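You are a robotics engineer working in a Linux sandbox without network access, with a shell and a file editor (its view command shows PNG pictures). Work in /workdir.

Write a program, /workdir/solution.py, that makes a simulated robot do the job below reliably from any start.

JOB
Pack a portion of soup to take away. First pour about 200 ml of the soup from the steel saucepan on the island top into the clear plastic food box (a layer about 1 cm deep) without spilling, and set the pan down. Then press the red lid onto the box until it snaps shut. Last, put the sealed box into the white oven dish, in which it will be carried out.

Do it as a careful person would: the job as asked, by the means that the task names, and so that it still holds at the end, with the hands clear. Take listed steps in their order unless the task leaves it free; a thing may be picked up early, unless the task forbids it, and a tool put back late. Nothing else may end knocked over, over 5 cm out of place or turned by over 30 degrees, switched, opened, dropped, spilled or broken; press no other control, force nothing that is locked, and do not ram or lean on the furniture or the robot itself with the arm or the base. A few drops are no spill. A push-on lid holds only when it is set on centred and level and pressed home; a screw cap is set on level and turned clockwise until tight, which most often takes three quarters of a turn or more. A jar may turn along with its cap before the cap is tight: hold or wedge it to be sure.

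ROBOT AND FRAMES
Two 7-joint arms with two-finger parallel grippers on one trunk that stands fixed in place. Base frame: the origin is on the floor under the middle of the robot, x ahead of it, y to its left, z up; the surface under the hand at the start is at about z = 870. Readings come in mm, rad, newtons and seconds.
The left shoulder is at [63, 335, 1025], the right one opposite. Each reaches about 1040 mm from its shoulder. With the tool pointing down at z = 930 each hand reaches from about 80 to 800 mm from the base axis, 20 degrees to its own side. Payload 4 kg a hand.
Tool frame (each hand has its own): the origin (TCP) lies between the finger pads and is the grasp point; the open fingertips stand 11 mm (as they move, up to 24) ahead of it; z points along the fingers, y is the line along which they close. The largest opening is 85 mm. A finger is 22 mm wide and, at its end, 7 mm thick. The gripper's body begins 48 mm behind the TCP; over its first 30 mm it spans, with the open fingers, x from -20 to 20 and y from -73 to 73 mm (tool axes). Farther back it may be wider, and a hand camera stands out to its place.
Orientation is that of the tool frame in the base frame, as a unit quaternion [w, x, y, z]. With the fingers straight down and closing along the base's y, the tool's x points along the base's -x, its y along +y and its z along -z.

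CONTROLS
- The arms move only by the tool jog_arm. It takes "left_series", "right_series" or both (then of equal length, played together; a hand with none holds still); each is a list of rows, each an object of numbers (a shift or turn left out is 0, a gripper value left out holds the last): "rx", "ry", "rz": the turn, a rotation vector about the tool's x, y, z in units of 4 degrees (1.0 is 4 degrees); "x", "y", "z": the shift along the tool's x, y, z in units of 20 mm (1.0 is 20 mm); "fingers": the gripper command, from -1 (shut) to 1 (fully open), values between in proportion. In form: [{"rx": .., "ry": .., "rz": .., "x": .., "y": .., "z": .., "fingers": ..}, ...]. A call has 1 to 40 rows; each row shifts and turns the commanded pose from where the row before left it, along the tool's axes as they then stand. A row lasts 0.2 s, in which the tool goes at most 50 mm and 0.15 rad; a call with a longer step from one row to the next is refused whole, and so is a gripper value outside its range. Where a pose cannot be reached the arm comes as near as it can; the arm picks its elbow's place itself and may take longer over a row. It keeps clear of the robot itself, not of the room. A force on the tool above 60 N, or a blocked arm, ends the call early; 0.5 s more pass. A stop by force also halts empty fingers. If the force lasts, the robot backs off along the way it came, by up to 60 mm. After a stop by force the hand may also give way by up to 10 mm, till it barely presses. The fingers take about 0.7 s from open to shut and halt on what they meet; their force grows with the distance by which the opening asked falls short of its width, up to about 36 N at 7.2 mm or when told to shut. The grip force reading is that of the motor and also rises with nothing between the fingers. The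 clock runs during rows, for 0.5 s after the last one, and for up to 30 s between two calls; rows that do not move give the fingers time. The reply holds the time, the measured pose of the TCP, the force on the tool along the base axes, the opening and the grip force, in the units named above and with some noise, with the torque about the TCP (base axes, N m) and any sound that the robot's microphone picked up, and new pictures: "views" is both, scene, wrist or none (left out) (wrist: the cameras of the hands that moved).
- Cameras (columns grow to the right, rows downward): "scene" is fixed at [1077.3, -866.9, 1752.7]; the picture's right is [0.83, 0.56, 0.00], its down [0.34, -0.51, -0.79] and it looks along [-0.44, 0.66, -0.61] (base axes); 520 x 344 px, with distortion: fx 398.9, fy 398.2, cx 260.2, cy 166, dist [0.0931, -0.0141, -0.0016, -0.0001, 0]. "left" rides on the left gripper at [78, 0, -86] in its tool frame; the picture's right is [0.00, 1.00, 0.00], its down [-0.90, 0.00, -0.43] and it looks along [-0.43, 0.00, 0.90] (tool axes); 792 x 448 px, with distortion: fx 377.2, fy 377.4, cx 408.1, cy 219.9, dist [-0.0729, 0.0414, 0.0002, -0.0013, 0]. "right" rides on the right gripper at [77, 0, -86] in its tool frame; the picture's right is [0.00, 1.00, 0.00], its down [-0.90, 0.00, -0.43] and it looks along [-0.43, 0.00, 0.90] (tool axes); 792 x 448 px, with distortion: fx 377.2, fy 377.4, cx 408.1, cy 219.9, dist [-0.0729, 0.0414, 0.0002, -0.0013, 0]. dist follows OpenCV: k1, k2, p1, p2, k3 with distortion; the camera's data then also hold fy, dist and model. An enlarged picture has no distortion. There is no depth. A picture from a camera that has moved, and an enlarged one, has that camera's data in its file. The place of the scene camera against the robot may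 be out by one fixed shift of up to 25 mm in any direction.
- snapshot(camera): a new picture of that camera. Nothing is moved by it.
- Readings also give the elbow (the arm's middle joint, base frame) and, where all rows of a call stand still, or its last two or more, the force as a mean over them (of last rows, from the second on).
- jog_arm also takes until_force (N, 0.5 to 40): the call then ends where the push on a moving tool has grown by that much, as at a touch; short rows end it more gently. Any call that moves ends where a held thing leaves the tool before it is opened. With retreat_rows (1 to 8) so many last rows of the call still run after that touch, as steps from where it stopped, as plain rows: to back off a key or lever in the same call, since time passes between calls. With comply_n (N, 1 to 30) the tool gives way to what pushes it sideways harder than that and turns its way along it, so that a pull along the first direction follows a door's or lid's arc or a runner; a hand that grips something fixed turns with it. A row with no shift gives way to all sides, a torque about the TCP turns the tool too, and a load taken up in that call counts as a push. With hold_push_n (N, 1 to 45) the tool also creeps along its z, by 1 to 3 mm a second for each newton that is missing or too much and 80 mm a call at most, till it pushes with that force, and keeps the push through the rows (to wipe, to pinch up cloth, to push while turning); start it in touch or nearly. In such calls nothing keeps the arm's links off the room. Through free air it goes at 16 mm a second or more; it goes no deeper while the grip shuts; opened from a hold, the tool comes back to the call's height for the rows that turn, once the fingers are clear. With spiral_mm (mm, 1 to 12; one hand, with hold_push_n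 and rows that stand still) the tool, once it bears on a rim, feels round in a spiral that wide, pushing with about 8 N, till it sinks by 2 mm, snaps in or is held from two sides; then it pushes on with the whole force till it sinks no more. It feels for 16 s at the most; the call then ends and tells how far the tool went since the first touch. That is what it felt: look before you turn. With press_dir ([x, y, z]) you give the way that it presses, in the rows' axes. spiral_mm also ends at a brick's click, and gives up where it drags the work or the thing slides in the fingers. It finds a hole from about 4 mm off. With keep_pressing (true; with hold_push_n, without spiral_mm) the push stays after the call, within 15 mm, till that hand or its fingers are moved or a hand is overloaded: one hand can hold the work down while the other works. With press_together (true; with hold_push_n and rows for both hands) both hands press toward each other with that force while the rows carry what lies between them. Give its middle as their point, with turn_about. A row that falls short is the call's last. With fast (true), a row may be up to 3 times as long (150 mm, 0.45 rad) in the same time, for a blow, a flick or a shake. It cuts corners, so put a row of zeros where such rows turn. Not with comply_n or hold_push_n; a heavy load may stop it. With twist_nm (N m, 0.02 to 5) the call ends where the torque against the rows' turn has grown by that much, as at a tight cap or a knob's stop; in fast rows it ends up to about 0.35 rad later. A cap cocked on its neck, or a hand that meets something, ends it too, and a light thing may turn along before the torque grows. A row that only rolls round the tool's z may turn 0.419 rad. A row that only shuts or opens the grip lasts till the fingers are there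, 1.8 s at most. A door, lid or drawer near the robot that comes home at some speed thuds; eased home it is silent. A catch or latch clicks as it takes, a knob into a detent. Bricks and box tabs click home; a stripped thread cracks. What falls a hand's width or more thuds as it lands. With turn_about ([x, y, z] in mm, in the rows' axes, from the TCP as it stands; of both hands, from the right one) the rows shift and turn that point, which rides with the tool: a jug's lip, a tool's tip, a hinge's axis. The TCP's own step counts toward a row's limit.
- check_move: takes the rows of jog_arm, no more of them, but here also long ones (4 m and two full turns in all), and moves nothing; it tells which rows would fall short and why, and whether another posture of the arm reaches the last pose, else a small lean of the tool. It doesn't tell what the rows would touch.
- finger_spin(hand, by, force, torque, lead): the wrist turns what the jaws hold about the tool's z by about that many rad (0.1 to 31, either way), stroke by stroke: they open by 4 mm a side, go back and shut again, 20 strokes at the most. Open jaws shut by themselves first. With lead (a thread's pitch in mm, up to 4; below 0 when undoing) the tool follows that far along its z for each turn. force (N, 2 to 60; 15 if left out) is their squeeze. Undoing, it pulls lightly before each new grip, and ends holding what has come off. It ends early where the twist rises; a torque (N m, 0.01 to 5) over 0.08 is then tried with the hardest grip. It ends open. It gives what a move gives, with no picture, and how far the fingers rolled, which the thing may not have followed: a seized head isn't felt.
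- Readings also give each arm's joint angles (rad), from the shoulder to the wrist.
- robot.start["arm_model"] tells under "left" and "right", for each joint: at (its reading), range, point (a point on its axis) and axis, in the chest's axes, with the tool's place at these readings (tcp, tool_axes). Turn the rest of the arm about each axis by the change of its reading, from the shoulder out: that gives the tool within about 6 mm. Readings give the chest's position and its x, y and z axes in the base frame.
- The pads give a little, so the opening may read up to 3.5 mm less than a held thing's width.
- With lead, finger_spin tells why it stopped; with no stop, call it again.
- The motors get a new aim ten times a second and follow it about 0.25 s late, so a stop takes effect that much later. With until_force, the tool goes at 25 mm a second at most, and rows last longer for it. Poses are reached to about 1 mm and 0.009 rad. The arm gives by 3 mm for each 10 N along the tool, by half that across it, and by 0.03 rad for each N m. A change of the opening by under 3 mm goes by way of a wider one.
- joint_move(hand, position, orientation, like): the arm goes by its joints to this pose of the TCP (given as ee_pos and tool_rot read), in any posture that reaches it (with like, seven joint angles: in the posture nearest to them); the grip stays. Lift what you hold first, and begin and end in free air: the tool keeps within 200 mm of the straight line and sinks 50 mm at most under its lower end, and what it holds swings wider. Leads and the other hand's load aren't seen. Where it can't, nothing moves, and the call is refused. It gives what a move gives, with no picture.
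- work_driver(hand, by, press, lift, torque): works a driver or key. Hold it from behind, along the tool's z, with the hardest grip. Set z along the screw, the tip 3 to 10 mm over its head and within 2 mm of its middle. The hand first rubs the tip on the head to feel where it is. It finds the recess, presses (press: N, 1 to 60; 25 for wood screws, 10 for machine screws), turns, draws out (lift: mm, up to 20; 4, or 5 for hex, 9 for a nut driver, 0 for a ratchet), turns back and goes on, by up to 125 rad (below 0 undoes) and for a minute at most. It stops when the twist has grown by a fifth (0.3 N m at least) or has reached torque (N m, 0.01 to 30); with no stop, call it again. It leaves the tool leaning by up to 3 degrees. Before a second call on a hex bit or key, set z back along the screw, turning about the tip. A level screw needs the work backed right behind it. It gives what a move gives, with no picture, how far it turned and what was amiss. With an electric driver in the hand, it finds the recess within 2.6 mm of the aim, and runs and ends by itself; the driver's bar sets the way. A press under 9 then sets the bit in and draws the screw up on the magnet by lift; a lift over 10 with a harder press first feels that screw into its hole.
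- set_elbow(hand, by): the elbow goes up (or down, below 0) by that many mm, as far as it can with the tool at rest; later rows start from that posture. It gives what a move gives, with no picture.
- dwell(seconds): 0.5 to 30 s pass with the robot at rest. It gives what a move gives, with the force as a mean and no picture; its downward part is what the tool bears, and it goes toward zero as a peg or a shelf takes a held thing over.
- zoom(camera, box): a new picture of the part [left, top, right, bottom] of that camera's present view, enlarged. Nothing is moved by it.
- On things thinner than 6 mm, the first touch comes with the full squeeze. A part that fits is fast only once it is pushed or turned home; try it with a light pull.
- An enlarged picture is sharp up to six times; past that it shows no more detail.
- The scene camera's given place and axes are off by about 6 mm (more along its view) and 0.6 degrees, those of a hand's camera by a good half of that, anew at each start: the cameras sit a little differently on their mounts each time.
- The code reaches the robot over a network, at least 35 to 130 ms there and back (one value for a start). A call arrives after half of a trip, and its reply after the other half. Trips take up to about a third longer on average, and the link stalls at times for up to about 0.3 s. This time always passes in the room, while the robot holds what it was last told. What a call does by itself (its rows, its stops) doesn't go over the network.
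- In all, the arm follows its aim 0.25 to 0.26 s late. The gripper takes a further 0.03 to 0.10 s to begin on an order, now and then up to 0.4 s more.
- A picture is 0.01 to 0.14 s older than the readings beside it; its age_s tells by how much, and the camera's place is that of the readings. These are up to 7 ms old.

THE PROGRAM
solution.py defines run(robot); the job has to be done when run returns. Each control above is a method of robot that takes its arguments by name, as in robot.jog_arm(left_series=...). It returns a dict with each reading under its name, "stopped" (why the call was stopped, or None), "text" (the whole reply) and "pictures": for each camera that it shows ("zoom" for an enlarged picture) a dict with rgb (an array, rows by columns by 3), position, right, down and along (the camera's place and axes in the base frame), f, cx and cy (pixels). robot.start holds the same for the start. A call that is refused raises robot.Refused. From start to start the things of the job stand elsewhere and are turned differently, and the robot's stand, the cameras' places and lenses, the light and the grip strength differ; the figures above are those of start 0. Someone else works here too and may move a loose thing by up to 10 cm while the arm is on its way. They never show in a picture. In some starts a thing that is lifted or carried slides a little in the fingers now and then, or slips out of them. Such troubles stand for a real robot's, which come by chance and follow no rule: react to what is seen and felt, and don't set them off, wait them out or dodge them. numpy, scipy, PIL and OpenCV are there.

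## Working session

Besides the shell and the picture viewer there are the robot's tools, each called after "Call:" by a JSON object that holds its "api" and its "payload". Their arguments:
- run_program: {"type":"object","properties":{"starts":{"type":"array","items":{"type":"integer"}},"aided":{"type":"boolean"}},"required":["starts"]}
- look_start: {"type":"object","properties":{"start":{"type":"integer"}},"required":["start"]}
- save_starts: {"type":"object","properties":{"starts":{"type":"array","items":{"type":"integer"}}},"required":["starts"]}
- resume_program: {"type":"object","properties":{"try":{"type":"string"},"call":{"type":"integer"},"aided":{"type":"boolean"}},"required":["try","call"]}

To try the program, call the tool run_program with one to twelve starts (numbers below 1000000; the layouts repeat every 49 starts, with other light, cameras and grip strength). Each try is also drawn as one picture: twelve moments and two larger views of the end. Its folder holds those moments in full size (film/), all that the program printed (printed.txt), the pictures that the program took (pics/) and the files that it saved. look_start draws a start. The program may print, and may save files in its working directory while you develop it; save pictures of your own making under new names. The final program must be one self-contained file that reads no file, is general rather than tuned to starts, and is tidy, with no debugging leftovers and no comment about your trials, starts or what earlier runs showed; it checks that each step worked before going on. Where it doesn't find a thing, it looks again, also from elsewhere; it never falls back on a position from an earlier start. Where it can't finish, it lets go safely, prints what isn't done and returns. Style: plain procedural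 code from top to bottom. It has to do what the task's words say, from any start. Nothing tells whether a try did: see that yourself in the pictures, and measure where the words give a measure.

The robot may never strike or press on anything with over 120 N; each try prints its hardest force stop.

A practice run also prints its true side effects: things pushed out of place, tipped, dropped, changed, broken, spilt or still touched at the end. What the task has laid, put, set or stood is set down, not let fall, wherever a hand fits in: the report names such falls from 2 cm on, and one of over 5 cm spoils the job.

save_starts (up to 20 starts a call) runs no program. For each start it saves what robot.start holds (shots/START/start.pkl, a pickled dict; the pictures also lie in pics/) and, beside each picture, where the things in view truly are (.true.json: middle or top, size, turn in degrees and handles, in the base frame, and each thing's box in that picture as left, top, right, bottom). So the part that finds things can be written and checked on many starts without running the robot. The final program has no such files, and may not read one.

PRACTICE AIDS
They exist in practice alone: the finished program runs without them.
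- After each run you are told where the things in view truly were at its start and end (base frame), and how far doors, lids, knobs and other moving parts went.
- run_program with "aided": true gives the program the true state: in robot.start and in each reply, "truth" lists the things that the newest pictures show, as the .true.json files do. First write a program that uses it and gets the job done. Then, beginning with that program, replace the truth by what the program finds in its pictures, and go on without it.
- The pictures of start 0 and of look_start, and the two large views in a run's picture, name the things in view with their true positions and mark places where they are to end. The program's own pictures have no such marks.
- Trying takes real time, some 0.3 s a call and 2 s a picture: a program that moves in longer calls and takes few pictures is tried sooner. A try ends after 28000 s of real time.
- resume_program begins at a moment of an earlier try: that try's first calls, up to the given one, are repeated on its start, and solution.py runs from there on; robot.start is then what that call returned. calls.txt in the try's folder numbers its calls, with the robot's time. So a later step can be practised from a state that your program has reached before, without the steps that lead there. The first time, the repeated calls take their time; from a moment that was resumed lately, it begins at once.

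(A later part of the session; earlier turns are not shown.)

```bash
cd /workdir; cat src/job.py
```

```text
# ---------------------------------------------------------------- looking about

def by_nearness(pose):
    return sorted(HANDS, key=lambda hand: norm(shoulder(hand) - pose[:3, 3]))


def hand_points(poses):
    """Points along the hand, from the fingers to the wrist, at each of the tool poses."""
    return np.vstack([place(pose, [[0, 0, z] for z in (0, -100, -200, -300)]) for pose in poses])


def take_view(robot, hand, thing, azimuths, stations, busy=()):
    """Aims a hand's camera at a thing, keeping away from the tool poses that the other hand will be busy in.

    Azimuths and stations (elevation and distance) are listed from best to worst.
    """
    poses, costs = [], []
    for i, azimuth in enumerate(azimuths):
        for j, (elevation, reach) in enumerate(stations):
            for roll in (-90, 90):
                camera = standing(*thing[:2, 3], azimuth, 50) @ turn(y=90 - elevation) @ shift(z=reach)
                pose = camera @ turn(x=180) @ turn(z=roll) @ turn(x=-6) @ inv(MOUNTS[hand])
                gap = cdist(hand_points([pose]), hand_points(busy)).min() if len(busy) else np.inf
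                poses.append([pose])
                costs.append(0.04 * i + 0.15 * j + max(0, 260 - gap) / 50)
    scores, postures = rate_paths(hand, poses)
    set_fingers(robot, hand, 85)
    for k in np.argsort(np.array(costs) - scores)[:20]:
        if scores[k] > 0 and swing(robot, hand, poses[k][0], postures[k]):
            DBG(f"  view {hand} az {azimuths[k // (2 * len(stations))] - azimuths[0]:.0f} station {stations[k // 2 % len(stations)]} cost {costs[k]:.2f}")
            return True
    return False


def view_from_above(robot, thing, reach=400):
    """A view down on the thing from the hand that can best get there, or None."""
    for hand in by_nearness(thing):
        park(robot, OTHER[hand])
        azimuths = bearing(shoulder(hand) - thing[:3, 3]) + np.array([0, 30, -30, 60, -60, 90, -90])
        if take_view(robot, hand, thing, azimuths, [(80, reach), (65, reach), (50, reach)]):
            return look(robot, hand)
    return None


def watch(robot, hand, thing, azimuth, busy):
    """Sets a hand to look at a thing from the side while the other hand works on it. True if it got there."""
    azimuths = azimuth + np.array([0, 25, -25, 50, -50, 75, -75, 100, -100, 125, -125])
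    return take_view(robot, hand, thing, azimuths, [(45, 460), (55, 460), (40, 620), (30, 750)], busy)


def likely_places(robot, name):
    """Where the thing was last seen, then what the scene camera shows, then what the hands see from high up."""
    if name in SEEN:
        yield SEEN[name]
    for hand in HANDS:
        park(robot, hand)
    yield from glimpse(look(robot, "scene"), name, (550, 100), 900)
    for angle, radius in ((0, 550), (-45, 600), (45, 550), (0, 850), (35, 900), (-35, 900), (70, 800), (-70, 700)):
        spot = turn(z=angle) @ standing(radius, 0, 0)
        view = view_from_above(robot, spot, 580)
        if view is not None:
            yield from glimpse(view, name, spot[:2, 3], 500)[:2]


def find(robot, name):
    """The pose of a thing, measured from close above."""
    for guess in likely_places(robot, name):
        for _ in range(3):
            view = view_from_above(robot, guess)
            seen = None if view is None else pick_out(view, name, guess)
            if seen is None:
                break
            if norm((seen - guess)[:2, 3]) < 70:
                SEEN[name] = seen
                FOOTING.append(seen[:2, 3])
                return seen
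            guess = seen
    raise RuntimeError(f"the {name} was not found")


def hover(robot, hand, pose, joints, width):
    """Takes a hand to the first pose of its work, with the other one out of the way. True if it got there."""
    park(robot, OTHER[hand])
    set_fingers(robot, hand, width)
    return travel(robot, hand, pose, joints)


def close_in(robot, hand, name, pose, grasp, heights):
    """Brings the hand down over its grasp on a thing, looking at each height. None if the thing has gone."""
    for height in heights:
        if not move(robot, hand, [shift(z=height) @ pose @ grasp]):
            return None
        seen = measure(robot, hand, name, pose)
        if seen is None or not alike(seen, pose, 25, 12):
            return None
        pose = seen
    return pose


def pinch(robot, hand, grasp):
    """Lowers the fingers to a grasp and shuts them. False if they came down on something too early."""
    if move(robot, hand, [shift(z=30) @ grasp], step=20):
        touch_down(robot, hand, 44, 1.5)
        DBG(f"pinch at {tool_pose(hand)[2, 3] - grasp[2, 3]:.1f}")
        if tool_pose(hand)[2, 3] < grasp[2, 3] + 14:
            return set_fingers(robot, hand, 0) < 32
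    return False


def wall_grasps(spots):
    """Pinches on a thin wall, at spots on its rim whose x runs along it. The hand may lean along the wall."""
    return [spot @ turn(z=flip) @ turn(y=lean) @ shift(z=8) @ DOWN for spot in spots for flip in (0, 180) for lean in (0, 30, -30)]


def slide(robot, name, pose, goal, grasps):
    """Pinches a thing from above, upright if possible, and slides it over the table to the goal."""
    paths = [[shift(z=130) @ pose @ grasp] + [way @ grasp for way in [pose, *glide(pose, goal, 6)]] for grasp in grasps]
    found = best_path(HANDS, paths, [abs(grasp[2, 0]) for grasp in grasps])
    if found is None:
        raise RuntimeError(f"the {name} cannot be moved to where it is needed")
    hand, grasp = found[0], grasps[found[1]]
    DBG(f"slide {name} {hand} grasp {found[1]}")
    if not hover(robot, hand, paths[found[1]][0], found[2], 40):
        return
    seen = close_in(robot, hand, name, pose, grasp, (130,))
    if seen is not None and pinch(robot, hand, seen @ grasp):
        held = inv(seen) @ tool_pose(hand)
        route = glide(seen, seen @ inv(pose) @ goal, 24)
        move(robot, hand, [way @ held for way in route], step=8, angle=4)
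        DBG(f"slid w {opening(hand)} F {NOW[hand + '_contact_force']} {NOW['stopped']}")
        SEEN[name] = tool_pose(hand) @ inv(held)
    set_fingers(robot, hand, 40)
    rise(robot, hand, 200)


def gap_to(name, points):
    """How far each point is from the outline of a thing."""
    return cdist(points, place(SEEN[name], OUTLINE[name])).min(1)


def can_slide(pose, goal, others):
    """Whether the box stays clear of the other things, and between places where things have stood on the table."""
    swept = np.vstack([place(way, OUTLINE["lid"]) for way in glide(pose, goal, 8)[2:]])
    swept[:, 2] = TABLE + 55
    hull = cv2.convexHull(np.float32(FOOTING))
    return (cv2.pointPolygonTest(hull, goal[:2, 3].tolist(), True) > -20
            and all(gap_to(name, swept).min() > (45 if name != "dish" else 12) for name in others))


def nearby(pose, lengths):
    return [shift(*turn(z=angle)[:3, 0] * length) @ pose for length in lengths for angle in range(0, 360, 30)]


# ---------------------------------------------------------------- pouring

PORTION = 2.06                            # the weight of 200 ml of soup
ENOUGH = 0.9 * PORTION
CARRY_TILT, POUR_TILT = 18.0, 33.0
TURN_CLEARANCE, CARRY_CLEARANCE, POUR_CLEARANCE = 30.0, 100.0, 85.0


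def pan_grasp():
    """The fingers curl round the handle and their tips prop the wall; the back of the hand bears on the handle's tail."""
    return shift(-104, 0, 54) @ turn(y=-32) @ turn(z=180) @ DOWN


def tipped(stand, tilt, clearance):
    """The pan tipped forward from where it stands, about its front edge, with that edge so high over the table."""
    return stand @ shift(PAN_RADIUS, 0, clearance) @ turn(y=tilt) @ shift(-PAN_RADIUS)


def how_tipped(pan):
    """The stand, tilt and clearance that give this pose of the pan."""
    x, y, z = place(pan, [PAN_RADIUS, 0, 0])
    return standing(x, y, yaw_of(pan)) @ shift(-PAN_RADIUS), -np.degrees(np.arcsin(pan[2, 0])), z - TABLE


def over_box(box, heading, tilt):
    """The lip is past the box's middle, so that drips from the pan's wall fall into the box too."""
    stand = standing(*box[:2, 3], heading) @ shift(25 - PAN_RADIUS - PAN_HEIGHT * np.sin(np.radians(tilt)))
    return tipped(stand, tilt, np.interp(tilt, [CARRY_TILT, POUR_TILT], [CARRY_CLEARANCE, POUR_CLEARANCE]))


def way_to_box(pan, swivel, box, heading, steps):
    """The two legs of the pan's way: it swivels low over its place, then it rises and goes over the box."""
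    turning = [tipped(pan @ turn(z=angle), CARRY_TILT, TURN_CLEARANCE) for angle in np.linspace(0, swivel, steps)]
    start = tipped(pan @ turn(z=swivel), CARRY_TILT, CARRY_CLEARANCE)
    return turning, [start, *glide(start, over_box(box, heading, CARRY_TILT), steps)]


def pour_path(pan, swivel, box, heading):
    """The tool's poses from over the pan to its steepest tilt over the box."""
    turning, carrying = way_to_box(pan, swivel, box, heading, 4)
    poses = [pan @ shift(-12, 0, 145), pan, *turning[1:], *carrying, over_box(box, heading, 35), over_box(box, heading, 50)]
    return [pose @ pan_grasp() for pose in poses]


def plan_pour(pan, box, twists):
    """The hand, how far the pan must first be turned on the table, its swivel, the heading and the first posture."""
    options, paths, costs = [], [], []
    for twist in twists:
        for swerve in np.arange(-140, 141, 20):
            for swivel in (swerve, swerve / 2, 0) if len(twists) == 1 else (swerve / 2,):
                heading = yaw_of(pan) + twist + swerve
                options.append((twist, swivel, heading))
                paths.append(pour_path(pan @ turn(z=twist), swivel, box, heading))
                sideways = abs(wrap(heading - bearing(box[:3, 3] - pan[:3, 3])))
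                costs.append((abs(twist) + abs(swivel) / 2 + abs(swerve - swivel) + sideways) / 500)
    for hand in by_nearness(pan):
        found = best_path([hand], paths, costs, 0.08 if len(twists) == 1 else 0.15)
        if found is not None:
            return hand, *options[found[1]], found[2]
    return None


def arrange_for_pouring(robot, pan, box):
    """Turns the pan's handle toward the arm, or where that isn't enough, draws the box nearer."""
    twists = np.arange(-160, 161, 20)
    plan = plan_pour(pan, box, twists)
    if plan is not None:
        DBG(f"twist pan by {plan[1]}")
        grasps = wall_grasps(turn(z=angle) @ shift(0, PAN_RADIUS - 2, PAN_HEIGHT) for angle in range(-210, 31, 30))
        return slide(robot, "pan", pan, pan @ turn(z=plan[1]), grasps)
    find(robot, "lid"), find(robot, "dish")
    grasps = wall_grasps(turn(z=side) @ shift(0, BOX_SIZE[side % 180 == 0] / 2 - 4, BOX_SIZE[2]) for side in (0, 90, 180, 270))
    arm = shift(*shoulder(by_nearness(pan)[0]))
    for goal in nearby(box, (70, 120, 170, 220)):
        if distance(goal, arm) < distance(box, arm) - 50 and can_slide(box, goal, ("pan", "lid", "dish")):
            if plan_pour(pan, goal, twists) is not None:
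                DBG(f"draw box {(goal-box)[:2,3]}")
                return slide(robot, "box", box, goal, grasps)
    raise RuntimeError("the pan cannot be brought to the box")


def grip_pan(robot, hand, pan):
    """Comes down on the handle, edges up to the wall and shuts the fingers. Returns how the pan lies in the hand, or None."""
    grasp = pan @ shift(-12) @ pan_grasp()
    move(robot, hand, [shift(z=14) @ grasp], step=20)
    if not touch_down(robot, hand, 28, 2) or tool_pose(hand)[2, 3] > grasp[2, 3] + 6:
        return None
    DBG(f"pan touched at {tool_pose(hand)[2, 3] - grasp[2, 3]:.1f}")
    set_fingers(robot, hand, 36)
    move(robot, hand, [shift(*pan[:3, :3] @ [20, 0, 1]) @ tool_pose(hand)], step=2, rest=2)
    if not 12 < set_fingers(robot, hand, 0) < 30:
        return None
    NOW["curled force"] = NOW[hand + "_finger_force"]
    return inv(pan_grasp())


def held_well(hold):
    return hold is not None and norm(rotation_between(hold, inv(pan_grasp()))) < 6


def carry_pan(robot, hand, hold, poses, step=15.0):
    """Carries the pan through the poses. Returns how it then lies in the hand, or None if it has left.

    The grip force rises when the handle slides from the curled fingers down between their pads.
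    """
    move(robot, hand, [pose @ inv(hold) for pose in poses], step=step, angle=3, rest=2)
    DBG(f"  pan w {opening(hand)} g {NOW[hand + '_finger_force']} of {NOW['curled force']} F {NOW[hand + '_contact_force']} {NOW['stopped']}")
    if opening(hand) < 8:
        return None
    if NOW[hand + "_finger_force"] < NOW["curled force"] + 1.8:
        return hold
    return in_hand(robot, hand, hand, "pan", hold, [4, 2, 1, 0, 7, 0.5], shift(-205, 0, 88))


def clear_of_box(pan, stand=None):
    """The pan righted and raised only as far as it needs to keep its soup and clear the box: a level pan pulls hardest."""
    beneath, tilt, clearance = how_tipped(pan)
    return tipped(beneath if stand is None else stand, min(tilt, POUR_TILT - 3), max(clearance, POUR_CLEARANCE))


def set_pan_down(robot, hand, hold, home):
    """Brings the pan back to its place, stands it on its front edge and only then lets the handle down."""
    pan = tool_pose(hand) @ hold
    if distance(how_tipped(pan)[0], home) > 70:
        way = [clear_of_box(pan), *glide(clear_of_box(pan), clear_of_box(pan, home), 8)]
        hold = carry_pan(robot, hand, hold, way, step=15 if held_well(hold) else 8)
    if hold is not None:
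        SEEN["pan"], tilt, _ = how_tipped(tool_pose(hand) @ hold)
        move(robot, hand, [tipped(SEEN["pan"], angle, 0) @ inv(hold) for angle in np.linspace(tilt, 4, 5)], step=8, angle=2)
        weight = load(robot, hand, 1)
        if weight > 2:
            touch_down(robot, hand, 50, weight - 0.5)
        DBG(f"pan low, load {weight:.1f}; down {tool_pose(hand)[2, 3]:.1f} {NOW[hand + '_contact_force']}")


def leave_pan(robot, hand):
    """Opens the fingers and draws them back from under the rim before the hand goes up."""
    set_fingers(robot, hand, 60)
    back = turn(z=bearing(tool_pose(hand)[:3, 0]))[:3, :3] @ [-14, 0, 4]
    move(robot, hand, [shift(*back) @ tool_pose(hand)], step=6, rest=0)
    rise(robot, hand, 220)


def dose(robot, hand, hold, box, heading, poured):
    """Tips the pan over the box till the portion's weight has left it. Returns the hold and the weight poured."""
    full, tilt = load(robot, hand, 7) + poured, POUR_TILT
    for _ in range(3):
        while poured < PORTION - 0.1 and tilt < 60:
            tilt += np.clip(1.3 * (PORTION - poured - 0.15), 0.4, 2)
            move(robot, hand, [over_box(box, heading, tilt) @ inv(hold)], step=10, angle=2, rest=6)
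            poured = full + NOW.get(hand + "_mean force", NOW[hand + "_contact_force"])[2]
            DBG(f"   tilt {tilt:.1f} poured {poured:.2f} w {opening(hand)} g {NOW[hand + '_finger_force']}")
        hold = carry_pan(robot, hand, hold, glide(tool_pose(hand) @ hold, over_box(box, heading, CARRY_TILT), 6))
        if hold is not None and not held_well(hold):
            hold = carry_pan(robot, hand, hold, [clear_of_box(tool_pose(hand) @ hold)], step=4)
< truncated lines 311-386 >
...at, out, tilt, up=1.0):
    """The lid over its seat with one corner low, on the side away from the hand, and drawn out past the box."""
    corner = shift(82, -72, 8)
    return seat @ shift(out, -out, up) @ corner @ turn(tilt, 1.6 * tilt) @ inv(corner)


def plan_lid(lid, box):
    """The hand, the lid and the box with their y toward the pinch, the grasp and the first posture."""
    options, paths, costs = [], [], []
    for start in (lid, lid @ turn(z=180)):
        for end in (box, box @ turn(z=180)):
            for flip in (0, 180):
                for lean in (0, 20, -20):
                    seat, grasp = end @ shift(z=LID_SEAT), ridge_grasp(0, flip, lean)
                    route = [shift(z=150) @ start, start, *glide(shift(z=100) @ start, seat @ STANDBY, 4), seat]
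                    options.append((start, end, grasp))
                    paths.append([pose @ grasp for pose in route])
                    costs.append(abs(lean) / 40 + abs(wrap(yaw_of(seat) - yaw_of(start))) / 900)
    in_the_way = [[max(0, place(inv(end), shoulder(OTHER[hand]))[1]) / 1000 for _, end, _ in options] for hand in HANDS]
    found = best_path(HANDS, paths, np.add(costs, in_the_way))
    if found is None:
        raise RuntimeError("the lid cannot be brought to the box")
    return found[0], *options[found[1]], found[2]


def seat_lid(robot, hand, hold, box):
    """Hooks a corner of the held lid over the box's rim and lays it flat. Returns its pose if it then lies home.

    The other hand's camera measures both the box and the lid, so that its own errors cancel.
    """
    for attempt, out in enumerate((7, 10, 4, 12)):
        start, seat = tool_pose(hand) @ hold, box @ shift(z=LID_SEAT)
        above = standing(*start[:2, 3], yaw_of(start), LID_SEAT + 50)
        move(robot, hand, [pose @ inv(hold) for pose in [above, *glide(above, seat @ STANDBY, 6)]], step=20, angle=5)
        busy = [tool_pose(hand), seat @ inv(hold)]
        if opening(hand) < 8 or not (attempt or watch(robot, OTHER[hand], box, yaw_of(box) - 90, busy)):
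            return None
        box = measure(robot, OTHER[hand], "box", box)
        if box is None:
            return None
        SEEN["box"], seat = box, box @ shift(z=LID_SEAT)
        move(robot, hand, [hooked(seat, out, 4.5, up) @ inv(hold) for up in (60, 22)], step=15, rest=3)
        if opening(hand) < 8:
            return None
        hold = in_hand(robot, OTHER[hand], hand, "lid", hold, [5, 5, 0.3, 1.5, 2, 2], shift(0, 76, LID_PANEL))
        route = [hooked(seat, out, 4.5, up) for up in (15, 1)] + [hooked(seat, -7 - k, 4.5 - 0.75 * k) for k in range(7)]
        move(robot, hand, [pose @ inv(hold) for pose in route], step=3)
        touch_down(robot, hand, 8, 2.5)
        lid = tool_pose(hand) @ hold
        height = place(lid, [0, 76, 0])[2] - TABLE
        DBG(f"lid height {height:.1f} tcp {tool_pose(hand)[2, 3]:.1f}")
        if opening(hand) > 8 and abs(height - LID_SEAT) < 3.5:
            return standing(*lid[:2, 3], yaw_of(lid), LID_SEAT)
        box = box @ shift(-12, 12)
    return None


def press_lid(robot, lid):
    """Presses the middle of the lid with shut fingers till it snaps home."""
    middle = place(lid, [0, 0, LID_PANEL])
    leans = [(lean, toward, spin) for lean in (0, 20, 40, 55) for toward in (-30, 0, 30) for spin in (0, 90, 180, 270)]
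    poses = [shift(*middle) @ turn(z=bearing(middle) + toward) @ turn(y=-lean) @ shift(z=24) @ turn(z=spin) @ DOWN
             for lean, toward, spin in leans]
    found = best_path(HANDS, [[shift(z=130) @ pose, pose] for pose in poses], [lean / 50 for lean, _, _ in leans])
    if found is None:
        raise RuntimeError("the lid is out of reach")
    hand, pose = found[0], poses[found[1]]
    if hover(robot, hand, shift(z=130) @ pose, found[2], 0) and move(robot, hand, [shift(z=25) @ pose]):
        if touch_down(robot, hand, 38, 2):
            DBG(f"press from {tool_pose(hand)[2, 3]:.1f}")
            for _ in range(8):
                move(robot, hand, [shift(z=-2.9) @ tool_pose(hand)])
                if NOW[hand + "_contact_force"][2] > (12 if NOW["sealed"] else 35):
                    break
            DBG(f"pressed to {tool_pose(hand)[2, 3]:.1f} F {NOW[hand + '_contact_force']}")
    rise(robot, hand, 200)


def put_lid_on(robot, lid, box):
    """Takes the lid by its ridge and seats it on the box. Returns its pose there, or None."""
    hand, lid, box, grasp, joints = plan_lid(lid, box)
    DBG(f"lid plan {hand} {joints.round(2)}")
    if not hover(robot, hand, shift(z=150) @ lid @ grasp, joints, 34):
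        return None
    lid = close_in(robot, hand, "lid", lid, grasp, (150, 70))
    seated = None
    pinched = lid is not None and pinch(robot, hand, lid @ grasp)
    DBG(f"lid pinched {pinched} w {opening(hand)} {NOW['stopped']}")
    if pinched and 9 < opening(hand) < 15:
        seated = seat_lid(robot, hand, inv(grasp), box)
        if seated is None and opening(hand) > 8:
            move(robot, hand, [shift(z=100) @ lid @ grasp, shift(z=10) @ lid @ grasp], step=20, angle=5)
            touch_down(robot, hand, 20, 1.5)
        move(robot, hand, [shift(z=1.5) @ tool_pose(hand)])
    set_fingers(robot, hand, 34)
    rise(robot, hand, 200)
    return seated


def seal_box(robot):
    for _ in range(6):
        lid = find(robot, "lid")
        on_box = lid[2, 3] > TABLE + 35
        if on_box and lid[2, 2] > 0.99:
            press_lid(robot, lid)
        if not NOW["sealed"]:
            seated = put_lid_on(robot, lid, SEEN["box"] if on_box else find(robot, "box"))
            if seated is not None:
                SEEN["lid"] = seated
                press_lid(robot, seated)
        if NOW["sealed"]:
            return
    raise RuntimeError("the lid did not snap shut")


# ---------------------------------------------------------------- into the dish

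BOX_CARRY = 125.0                         # the carried box's height over the table
BOX_TILT = 28.0                           # so that the soup runs toward the hand and has less leverage on the grip


def level(lid):
    """The lid of the sealed box as it lies when the box stands on the table."""
    return standing(*lid[:2, 3], yaw_of(lid), LID_SEAT)


def hangs_well(robot, hand, grasp, most_sag):
    """Whether the lid still sits aslant in the clamp. As the box sags, the lid turns flat and the fingers shut further."""
    hold = in_hand(robot, hand, hand, "lid", inv(grasp), [3, 1, 1.5, 4, 2, 1], shift(0, 76, 10))
    DBG(f"box w {opening(hand)} {NOW[hand + '_torque']} sag {rotation_between(inv(grasp), hold)}")
    return opening(hand) > 18.7 and rotation_between(inv(grasp), hold)[0] < most_sag


def edge_grasp(flip):
    """The hand comes in almost level and clamps the lid's edge between its ridge and the foot of its skirt."""
    return shift(0, LID_SIZE[1] / 2 - 12, 17) @ turn(x=-58.5) @ DOWN @ shift(0, 10.4, -13.9) @ turn(z=flip)


def sloped(lid, tilt, height):
    """The sealed box tipped toward the hand, about the near edge of its foot, with that edge raised so high."""
    edge = shift(0, 68, -LID_SEAT)
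    return shift(z=height) @ lid @ edge @ turn(x=-tilt) @ inv(edge)


def aloft(lid):
    return sloped(level(lid), BOX_TILT, BOX_CARRY)


def room_to_clamp(lid, others=("pan", "dish")):
    """Whether the hand can be at the lid's +y edge without touching the other things."""
    balls = np.array([[0, 0, -50, 75], [70, 0, -90, 55], [-70, 0, -90, 55], [0, 0, -130, 70], [0, 0, -220, 65],
                      [0, 0, -310, 70]])
    return all((gap_to(name, place(pose @ edge_grasp(0), balls[:, :3])) > balls[:, 3]).all()
               for pose in (lid @ shift(y=20), sloped(lid, 16, 0)) for name in others)


def plan_packing(starts, dish, least):
    """The hand, the lid's pose to start from and its pose in the dish, the grasp and the first posture, or None."""
    spots = [turn(z=side) @ shift(along, -2) for side in (0, 180) for along in (0, -30, 30)]
    spots += [turn(z=side) @ shift(0, back) for side in (90, 270) for back in (-30, 0, 25)]
    goals = [dish @ shift(z=DISH_FLOOR + LID_SEAT) @ spot for spot in spots]
    options, paths, costs = [], [], []
    for start in filter(room_to_clamp, [lid @ turn(z=side) for lid in starts for side in (0, 180)]):
        for number, goal in enumerate(goals):
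            route = [start @ shift(0, 30, 140), start @ shift(y=30), start, sloped(start, 14, 0),
                     *map(aloft, [start, *glide(start, goal, 4)]), sloped(goal, -4, 14)]
            for flip in (0, 180) if room_to_clamp(goal, ["pan"]) else ():
                options.append((start, goal, edge_grasp(flip)))
                paths.append([pose @ edge_grasp(flip) for pose in route])
                costs.append(abs(wrap(yaw_of(start) - yaw_of(SEEN["lid"]), 180)) / 400 + 0.15 * (number >= 6)
                             + 0.05 * (number % 3) + abs(wrap(yaw_of(goal) - yaw_of(start))) / 900)
    found = best_path(HANDS, paths, costs, least) if paths else None
    return None if found is None else (found[0], *options[found[1]], found[2])


def arrange_for_packing(robot, lid, dish):
    """Turns and slides the sealed box till a hand can get at one of its long edges."""
    for spot in [lid, *nearby(lid, (60, 120))]:
        starts = [spot @ turn(z=twist) for twist in range(-75, 91, 15)]
        plan = plan_packing([start for start in starts if can_slide(lid, start, ("pan", "dish"))], dish, 0.2)
        if plan is not None:
            twist = wrap(yaw_of(plan[1]) - yaw_of(lid), 180)
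            DBG(f"arrange box {(spot-lid)[:2,3]} twist {twist:.0f}")
            return slide(robot, "lid", lid, spot @ turn(z=twist), ridge_grasps(lid))
    raise RuntimeError("no hand can take the box to the dish")


def lift_box(robot, hand, lid, grasp, most_sag):
    """Clamps the lid's edge, tips the box and lifts it. True if it hangs well; if not, it is set back."""
    if not move(robot, hand, [lid @ shift(0, 30, 25) @ grasp, lid @ shift(y=30) @ grasp], step=20, until_force=8.0):
        return False
    move(robot, hand, [lid @ shift(y=-8) @ grasp], step=5, rest=2)
    if not 15 < set_fingers(robot, hand, 0) < 28:
        DBG(f"bad clamp {opening(hand)}")
        return False
    DBG(f"clamped {opening(hand)} g {NOW[hand + '_finger_force']}")
    leaning = sloped(lid, 16, -3)
    route = glide_gently(lid @ shift(0, -8, -3), leaning, 20) + glide_gently(leaning, sloped(lid, 25, 25), 16)
    move(robot, hand, [pose @ grasp for pose in route])
    if NOW["sealed"] and hangs_well(robot, hand, grasp, most_sag):
        return True
    DBG(f"LIFT REJECTED w {opening(hand)}")
    move(robot, hand, [shift(z=3) @ lid @ grasp], step=4, angle=2)
    return False


def lower_box(robot, hand, grasp, goal):
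    """Lowers the box and tips it over, till its far edge stands. Returns how high the near edge then is."""
    route = [sloped(goal, tilt, height) for tilt, height in ((23, 78), (13, 54), (3, 37), (-4, 29), (-4, 0))]
    move(robot, hand, [pose @ grasp for pose in route], step=4, angle=2, rest=0, until_force=1.5)
    DBG(f"box touched at {place(inv(goal) @ tool_pose(hand) @ inv(grasp), [0, 68, -LID_SEAT])[2] + LID_SEAT:.1f} {rotation_between(goal, tool_pose(hand) @ inv(grasp))} w {opening(hand)} {NOW[hand + '_contact_force']} {NOW[hand + '_torque']}")
    return place(inv(goal) @ tool_pose(hand) @ inv(grasp), [0, 68, -LID_SEAT])[2] + LID_SEAT


def release_box(robot, hand, height):
    """Lets the near edge down on the lower finger, then draws that out level, so as not to pry at the lid."""
    set_fingers(robot, hand, opening(hand) + 7)
    if touch_down(robot, hand, height, 3):
        DBG("hand on rim")
        move(robot, hand, [shift(z=2.5) @ tool_pose(hand)])
    back = -tool_pose(hand)[:3, 2] * [1, 1, 0]
    move(robot, hand, [shift(*26 * back / norm(back)) @ tool_pose(hand)], step=2)
    DBG(f"released F {NOW[hand + '_contact_force']} {NOW['stopped']}")
    rise(robot, hand, 200)


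def carry_box(robot, hand, grasp, lid, goal):
    """Takes the held box into the dish, or back to where it stood if something keeps it from going in."""
    for start, end in ((lid, goal), (goal, lid)):
        steps = int(np.clip(max(distance(start, end) / 14, norm(rotation_between(start, end)) / 3), 16, 39))
        move(robot, hand, glide_gently(tool_pose(hand), aloft(start) @ grasp, 14))
        move(robot, hand, [aloft(pose) @ grasp for pose in glide_gently(start, end, steps)], step=48, angle=8)
        DBG(f"carried {NOW['stopped']} w {opening(hand)} {NOW[hand + '_torque']}")
        if opening(hand) < 12:
            return rise(robot, hand, 200)
        SEEN["lid"] = end
        if end is lid or alike(tool_pose(hand), aloft(end) @ grasp, 15, 5):
            height = lower_box(robot, hand, grasp, end)
            if end is lid or height < 40 or not hangs_well(robot, hand, grasp, 8):
                return release_box(robot, hand, height)


def pack_box(robot):
    for attempt in range(10):
        if not NOW["sealed"]:
            seal_box(robot)
        lid, dish = find(robot, "lid"), find(robot, "dish")
        inside = inv(dish) @ lid
        if abs(inside[0, 3]) < 110 and abs(inside[1, 3]) < 75:
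            DBG(f"in dish {inside[:3, 3]} {rotation_between(dish, lid)}")
            if inside[2, 3] < DISH_FLOOR + LID_SEAT + 20 and inside[2, 2] > 0.996:
                return
            middle = dish @ shift(z=DISH_FLOOR + LID_SEAT) @ turn(z=90 * round(yaw_of(inside) / 90))
            slide(robot, "lid", lid, middle, ridge_grasps(lid))
            continue
        plan = plan_packing([level(lid)], dish, 0.1)
        if plan is None:
            arrange_for_packing(robot, level(lid), dish)
            continue
        hand, start, goal, grasp, joints = plan
        DBG(f"pack plan {hand} goal {(inv(dish) @ goal)[:2, 3]} {yaw_of(inv(dish) @ goal):.0f} {joints.round(2)}")
        if not hover(robot, hand, start @ shift(0, 30, 140) @ grasp, joints, 45):
            continue
        start = close_in(robot, hand, "lid", start, shift(y=30) @ grasp, (140, 60))
        if start is None:
            continue
        if lift_box(robot, hand, level(start), grasp, 5.5 + attempt / 2):
            carry_box(robot, hand, grasp, level(start), goal)
        else:
            release_box(robot, hand, 5)
    raise RuntimeError("the box could not be put into the dish")


def run(robot):
    note(robot.start)
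    for hand in HANDS:
        MOUNTS[hand] = inv(tool_pose(hand)) @ camera_pose(robot.start["pictures"][hand])
    steps = [(pour_soup, "pouring the soup"), (seal_box, "sealing the box"), (pack_box, "putting the box into the dish")]
    for number, (step, _) in enumerate(steps):
        try:
            step(robot)
        except (RuntimeError, robot.Refused) as trouble:
            print(f"Not done: {', '.join(name for _, name in steps[number:])} ({trouble}).")
            break
    for hand in HANDS:
        let_go(robot, hand)
        park(robot, hand)
```

```bash
cd /workdir; sed -n 296,392p src/job.py
```

```text
    rise(robot, hand, 220)


def dose(robot, hand, hold, box, heading, poured):
    """Tips the pan over the box till the portion's weight has left it. Returns the hold and the weight poured."""
    full, tilt = load(robot, hand, 7) + poured, POUR_TILT
    for _ in range(3):
        while poured < PORTION - 0.1 and tilt < 60:
            tilt += np.clip(1.3 * (PORTION - poured - 0.15), 0.4, 2)
            move(robot, hand, [over_box(box, heading, tilt) @ inv(hold)], step=10, angle=2, rest=6)
            poured = full + NOW.get(hand + "_mean force", NOW[hand + "_contact_force"])[2]
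            DBG(f"   tilt {tilt:.1f} poured {poured:.2f} w {opening(hand)} g {NOW[hand + '_finger_force']}")
        hold = carry_pan(robot, hand, hold, glide(tool_pose(hand) @ hold, over_box(box, heading, CARRY_TILT), 6))
        if hold is not None and not held_well(hold):
            hold = carry_pan(robot, hand, hold, [clear_of_box(tool_pose(hand) @ hold)], step=4)
        if hold is None:
            raise RuntimeError("the pan slipped out of the hand")
        poured, tilt = full - load(robot, hand, 5), tilt - 1
        if poured > ENOUGH or not held_well(hold):
            break
    return hold, poured


def box_outlines(robot, box):
    return candidates(look(robot, "scene", box), "box", box, 250)


def box_moved(robot, box, outlines):
    """Whether the scene camera shows the box's outline where it showed none before."""
    return any(score > 0.58 and all(distance(pose, old) > 22 for old, _ in outlines[:4])
               for pose, score in box_outlines(robot, box)[:1])


def pour_soup(robot):
    poured, doubted = 0.0, None
    for _ in range(8):
        pan, box = find(robot, "pan"), find(robot, "box")
        plan = plan_pour(pan, box, [0])
        if plan is None:
            arrange_for_pouring(robot, pan, box)
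            continue
        hand, _, swivel, heading, joints = plan
        DBG(f"plan {hand} heading {heading:.0f} pan yaw {yaw_of(pan):.0f} swivel {swivel} {joints.round(2)}")
        false_alarm = doubted is not None and distance(box, doubted) < 12
        outlines = box_outlines(robot, box)
        if not hover(robot, hand, pour_path(pan, swivel, box, heading)[0], joints, 60):
            continue
        pan = close_in(robot, hand, "pan", pan, shift(-12) @ pan_grasp(), (145, 70))
        if pan is None:
            continue
        hold = grip_pan(robot, hand, pan)
        if hold is not None:
            hold = carry_pan(robot, hand, hold, [tipped(pan, CARRY_TILT, height) for height in (0, TURN_CLEARANCE)], step=7)
        for leg in way_to_box(pan, swivel, box, heading, 8):
            if held_well(hold) and doubted is not box:
                hold = carry_pan(robot, hand, hold, leg)
                if not false_alarm and box_moved(robot, box, outlines):
                    DBG("BOX MOVED")
                    doubted = box
        if held_well(hold) and doubted is not box and alike(tool_pose(hand) @ hold, over_box(box, heading, CARRY_TILT), 25, 8):
            DBG(PANERR(robot, hand, hold))
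            hold, poured = dose(robot, hand, hold, box, heading, poured)
            DBG(f"dosed {poured:.2f} " + PANERR(robot, hand, hold))
        if hold is not None:
            set_pan_down(robot, hand, hold, pan @ turn(z=swivel))
        leave_pan(robot, hand)
        NOW["filled"] = poured > PORTION / 3
        if poured > ENOUGH:
            return
    raise RuntimeError("the portion could not be poured")


# ---------------------------------------------------------------- the lid

STANDBY = shift(0, 50, 120)               # where the lid waits, from its seat, so that the box can be seen


def ridge_grasp(side, flip, lean=0.0):
    """A pinch on the middle of the ridge of one of the lid's long sides. The hand leans along the ridge."""
    cos, sin = np.cos(np.radians(lean)), np.sin(np.radians(lean))
    return (turn(z=side) @ shift(0, LID_SIZE[1] / 2 - 6.3, LID_PANEL) @ turn(z=flip)
            @ shift(22 * sin - 9 * np.sign(lean) * cos, 0, 22 * cos + 9 * abs(sin) + 1.5) @ turn(y=lean) @ DOWN)


def ridge_grasps(lid):
    """The pinches on a lid's ridges, except on one that lies low."""
    grasps = [ridge_grasp(side, flip, lean) for side in (0, 180) for flip in (0, 180) for lean in (0, 20, -20)]
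    return [grasp for grasp in grasps if (lid @ grasp)[2, 3] > lid[2, 3] + 20]


def hooked(seat, out, tilt, up=1.0):
    """The lid over its seat with one corner low, on the side away from the hand, and drawn out past the box."""
    corner = shift(82, -72, 8)
    return seat @ shift(out, -out, up) @ corner @ turn(tilt, 1.6 * tilt) @ inv(corner)


def plan_lid(lid, box):
```

```bash
cd /workdir; cat src/core.py
```

```text
"""Pours a portion of soup into the food box, snaps the lid on and puts the box into the oven dish.

Lengths are in mm, forces in N and turns in degrees, but joint angles in rad. A pose is a 4x4
matrix. The pose of a thing lies in the middle of its underside, with x along its long side;
the pan's x points from the handle to the lip.
"""
import re

import cv2
import numpy as np
from scipy.optimize import differential_evolution
from scipy.spatial.distance import cdist
from scipy.spatial.transform import Rotation

TABLE = 870.0
HANDS = ("left", "right")
OTHER = {"left": "right", "right": "left"}
UP = np.array([0.0, 0.0, 1.0])
DOWN = np.diag([-1.0, 1.0, -1.0, 1.0])    # fingers straight down, closing along y
NOW = {"filled": False, "sealed": False}  # the state of the box, and the latest readings
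MOUNTS = {}                               # where each hand's camera sits on its tool
SEEN = {}                                 # where each thing was last seen
FOOTING = []                              # all the spots where things have stood
inv = np.linalg.inv
norm = np.linalg.norm


# ---------------------------------------------------------------- poses

def shift(x=0.0, y=0.0, z=0.0):
    pose = np.eye(4)
    pose[:3, 3] = x, y, z
    return pose


def turn(x=0.0, y=0.0, z=0.0):
    pose = np.eye(4)
    pose[:3, :3] = Rotation.from_rotvec(np.radians([x, y, z])).as_matrix()
    return pose


def standing(x, y, yaw, height=0.0):
    return shift(x, y, TABLE + height) @ turn(z=yaw)


def bearing(vector):
    return np.degrees(np.arctan2(vector[1], vector[0]))


def yaw_of(pose):
    return bearing(pose[:3, 0])


def wrap(angle, period=360.0):
    return (angle + period / 2) % period - period / 2


def place(pose, points):
    return np.asarray(points, float) @ pose[:3, :3].T + pose[:3, 3]


def rotation_between(a, b):
    return Rotation.from_matrix(a[:3, :3].T @ b[:3, :3]).as_rotvec(degrees=True)


def distance(a, b):
    return norm(a[:3, 3] - b[:3, 3])


def alike(a, b, length, angle):
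    return distance(a, b) < length and norm(rotation_between(a, b)) < angle


def between(a, b, share):
    return shift(*(b - a)[:3, 3] * share) @ a @ turn(*rotation_between(a, b) * share)


def glide(a, b, steps):
    """Evenly spaced poses that lead from a (left out) to b."""
    return [between(a, b, k / steps) for k in range(1, steps + 1)]


def glide_gently(a, b, steps):
    """Poses that lead from a (left out) to b, starting and ending slowly."""
    return [between(a, b, (1 - np.cos(np.pi * k / steps)) / 2) for k in range(1, steps + 1)]


# ---------------------------------------------------------------- reach

def shoulder(hand):
    return np.add(NOW["arm_model"][hand]["point"][1], NOW["chest position"])


def forward(hand, joints):
    """Tool position and axes, and the joints' points and axes, for rows of joint angles."""
    model = NOW["arm_model"][hand]
    axes = np.tile(np.eye(3), (len(joints), 1, 1))
    origin = np.tile(NOW["chest position"], (len(joints), 1))
    points, hinges = [], []
    for axis, point, angle in zip(model["axis"], np.array(model["point"]), (joints - model["at"]).T):
        axis = np.array(axis) / norm(axis)
        points.append(axes @ point + origin)
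        hinges.append(axes @ axis)
        cross, angle = np.cross(np.eye(3), axis), angle[:, None, None]
        axes = axes @ (np.eye(3) + np.sin(angle) * cross + (1 - np.cos(angle)) * (cross @ cross))
        origin = points[-1] - axes @ point
    return (axes @ model["tcp"] + origin, axes @ np.transpose(model["tool_axes"]),
            np.stack(points, 1), np.stack(hinges, 1))


def inverse(hand, poses, joints, rounds):
    """Joint angles for the poses, and how much ease is left in each posture (below 0: out of reach)."""
    low, high = np.transpose(NOW["arm_model"][hand]["range"])
    for k in range(rounds):
        tool, axes, points, hinges = forward(hand, joints)
        twist = Rotation.from_matrix(poses[:, :3, :3] @ axes.transpose(0, 2, 1)).as_rotvec()
        error = np.hstack([(poses[:, :3, 3] - tool) / 300, twist])[..., None]
        effect = np.concatenate([np.cross(hinges, tool[:, None] - points) / 300, hinges], 2)
        jacobian = effect.transpose(0, 2, 1)
        margin = np.minimum(joints - low, high - joints)
        relax = 0.15 * np.sign((low + high) / 2 - joints) * np.clip(0.6 - margin, 0, 1) * (k < rounds - 5)
        step = relax + (effect @ np.linalg.solve(jacobian @ effect + 0.002 * np.eye(6),
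                                                 error - jacobian @ relax[..., None]))[..., 0]
        joints = np.clip(joints + step / np.maximum(1, 2 * np.abs(step).max(1, keepdims=True)), low, high)
    elbow, wrist = points[:, 3], points[:, 5]
    post = (shoulder("left") + shoulder("right"))[:2] / 2
    room = np.min([elbow[:, 2] - TABLE - 150, wrist[:, 2] - TABLE - 110, norm(elbow[:, :2] - post, axis=1) - 130,
                   norm(wrist[:, :2] - post, axis=1) - 170, norm(tool[:, :2] - post, axis=1) - 190], axis=0)
    ease = np.minimum(margin.min(1), room / 100)
    return joints, np.where(norm(error[..., 0], axis=1) < 0.01, ease, -1.0)


def rate_paths(hand, paths, least=0.08):
    """A score for each path of tool poses, and the posture to begin it in. With less ease than least it is -inf."""
    paths, present = np.array(paths), np.array(NOW[hand + "_joint angles"])
    seeds = np.array([[0, 0.4, 0, 1.5, roll, bend, spin] for spin in (-2, 0, 2)
                      for roll, bend in ((0, 1.2), (0, -0.8), (1.5, 1.0), (-1.5, 1.0))])
    seeds = np.tile(np.vstack([seeds, present]), (len(paths), 1, 1))
    tool = forward(hand, seeds[0, :1])[0][0]
    wrists = paths[:, :, :3, 3] - 310 * paths[:, :, :3, 2] - shoulder(hand)
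    seeds[:, :-1, 0] = np.radians(wrap(bearing(tool - shoulder(hand)) - bearing(wrists[:, 0].T)))[:, None]
    chains, joints = np.repeat(paths, seeds.shape[1], axis=0), seeds.reshape(-1, 7)
    ease = np.repeat((735 - norm(wrists, axis=2).max(1)) / 100, seeds.shape[1])
    wrist_bend = np.full(len(joints), 0.5)
    for k in range(paths.shape[1]):
        alive = ease > least
        if alive.any():
            joints[alive], left = inverse(hand, chains[alive, k], joints[alive], 12 if k else 30)
            ease[alive] = np.minimum(ease[alive], left)
        wrist_bend = np.minimum(wrist_bend, np.abs(joints[:, 5]))
        if k == 0:
            first = joints.copy()
    score = 1 + 2 * np.minimum(ease, 0.4) + 0.6 * wrist_bend * (paths.shape[1] > 1) - 0.025 * np.abs(first - present).sum(1)
    score, first = np.where(ease > least, score, -np.inf).reshape(len(paths), -1), first.reshape(len(paths), -1, 7)
    return score.max(1), first[np.arange(len(paths)), score.argmax(1)]


def best_path(hands, paths, costs, least=0.08):
    """The hand, number and first posture of the best path, or None where none can be followed.

    costs holds a number for each path, or for each hand and path.
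    """
    best, top = None, -np.inf
    for hand, cost in zip(hands, np.broadcast_to(costs, (len(hands), len(paths)))):
        scores, postures = rate_paths(hand, paths, least)
        scores = scores - cost
        if scores.max() > top:
            best, top = (hand, int(scores.argmax()), postures[scores.argmax()]), scores.max()
    return best


# ---------------------------------------------------------------- motion

def note(reply):
    for hand in HANDS:
        NOW.pop(hand + "_mean force", None)
    NOW.update(reply)
    for sound in re.findall("snap|pop", str(reply.get("heard"))):
        NOW["sealed"] = sound == "snap"
    return reply


def tool_pose(hand):
    w, x, y, z = NOW[hand + "_tool_rot"]
    pose = shift(*NOW[hand + "_ee_pos"])
    pose[:3, :3] = Rotation.from_quat([x, y, z, w]).as_matrix()
    return pose


def opening(hand):
    return NOW[hand + "_gripper_width"]


def rows_along(start, poses, step, angle):
    rows = []
    for goal in poses:
        steps = int(max(distance(start, goal) / step, norm(rotation_between(start, goal)) / angle)) + 1
        for pose in glide(start, goal, steps):
            values = [*(inv(start) @ pose)[:3, 3] / 20, *rotation_between(start, pose) / 4]
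            rows.append(dict(zip(("x", "y", "z", "rx", "ry", "rz"), map(float, values))))
            start = pose
    return rows


def move(robot, hand, poses, step=35.0, angle=6.0, start=None, rest=1, **options):
    """Moves the tool through the poses, by at most step and angle a row. True if nothing stopped it."""
    rows = rows_along(tool_pose(hand) if start is None else start, poses, step, angle) + [{}] * rest
    for first in range(0, len(rows), 40):
        if note(robot.jog_arm(**{hand + "_series": rows[first:first + 40]}, **options))["stopped"]:
            return False
    return True


def rise(robot, hand, height):
    """Takes the tool straight up to that height over the table, if it is lower."""
    pose = tool_pose(hand)
    if pose[2, 3] < TABLE + height - 5:
        move(robot, hand, [shift(z=TABLE + height - pose[2, 3]) @ pose], rest=0)


def touch_down(robot, hand, depth, force):
    """Lowers the tool till the push on it has grown by that force. True if it did."""
    goal = shift(z=-depth) @ tool_pose(hand)
    return not move(robot, hand, [goal], step=2.0, rest=0, until_force=float(force))


def set_fingers(robot, hand, width):
    note(robot.jog_arm(**{hand + "_series": [{"fingers": width / 42.5 - 1}]}))
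    return opening(hand)


def load(robot, hand, seconds):
    """The weight that the hand bears."""
    return -note(robot.dwell(seconds=seconds))[hand + "_mean force"][2]


def swing(robot, hand, pose, joints=None):
    """Takes an empty hand through free air to a pose high over the table. True if it got there."""
    rise(robot, hand, 200)
    if joints is None:
        found = best_path([hand], [[pose]], [0])
        if found is None:
            return False
        joints = found[2]
    x, y, z, w = Rotation.from_matrix(pose[:3, :3]).as_quat().tolist()
    try:
        note(robot.joint_move(hand=hand, position=pose[:3, 3].tolist(), orientation=[w, x, y, z], like=joints.tolist()))
    except robot.Refused as e:
        DBG(f"refused {hand} {str(e)[:150]}")
        return False
    return alike(tool_pose(hand), pose, 15, 5)


def travel(robot, hand, pose, joints=None):
    """Swings a hand to a pose, if need be with a stop halfway, high up and well ahead of the trunk."""
    if swing(robot, hand, pose, joints):
        return True
    halfway = glide(tool_pose(hand), pose, 2)[0]
    halfway[:3, 3] = max(halfway[0, 3], 480), halfway[1, 3], TABLE + 350
    return swing(robot, hand, halfway) and swing(robot, hand, pose, joints)


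def let_go(robot, hand):
    """Sets down whatever a hand still holds, and opens the fingers."""
    if NOW[hand + "_finger_force"] > 5 and opening(hand) > 3:
        touch_down(robot, hand, tool_pose(hand)[2, 3] - TABLE - 25, 2)
        set_fingers(robot, hand, min(opening(hand) + 25, 85))


def park(robot, hand):
    """Puts a hand aside, where it hides nothing and is out of the other's way."""
    x, y, _ = shoulder(hand)
    pose = shift(x + 200, y + np.sign(y) * 260, TABLE + 330) @ turn(z=180) @ DOWN
    return alike(tool_pose(hand), pose, 30, 10) or travel(robot, hand, pose)
```

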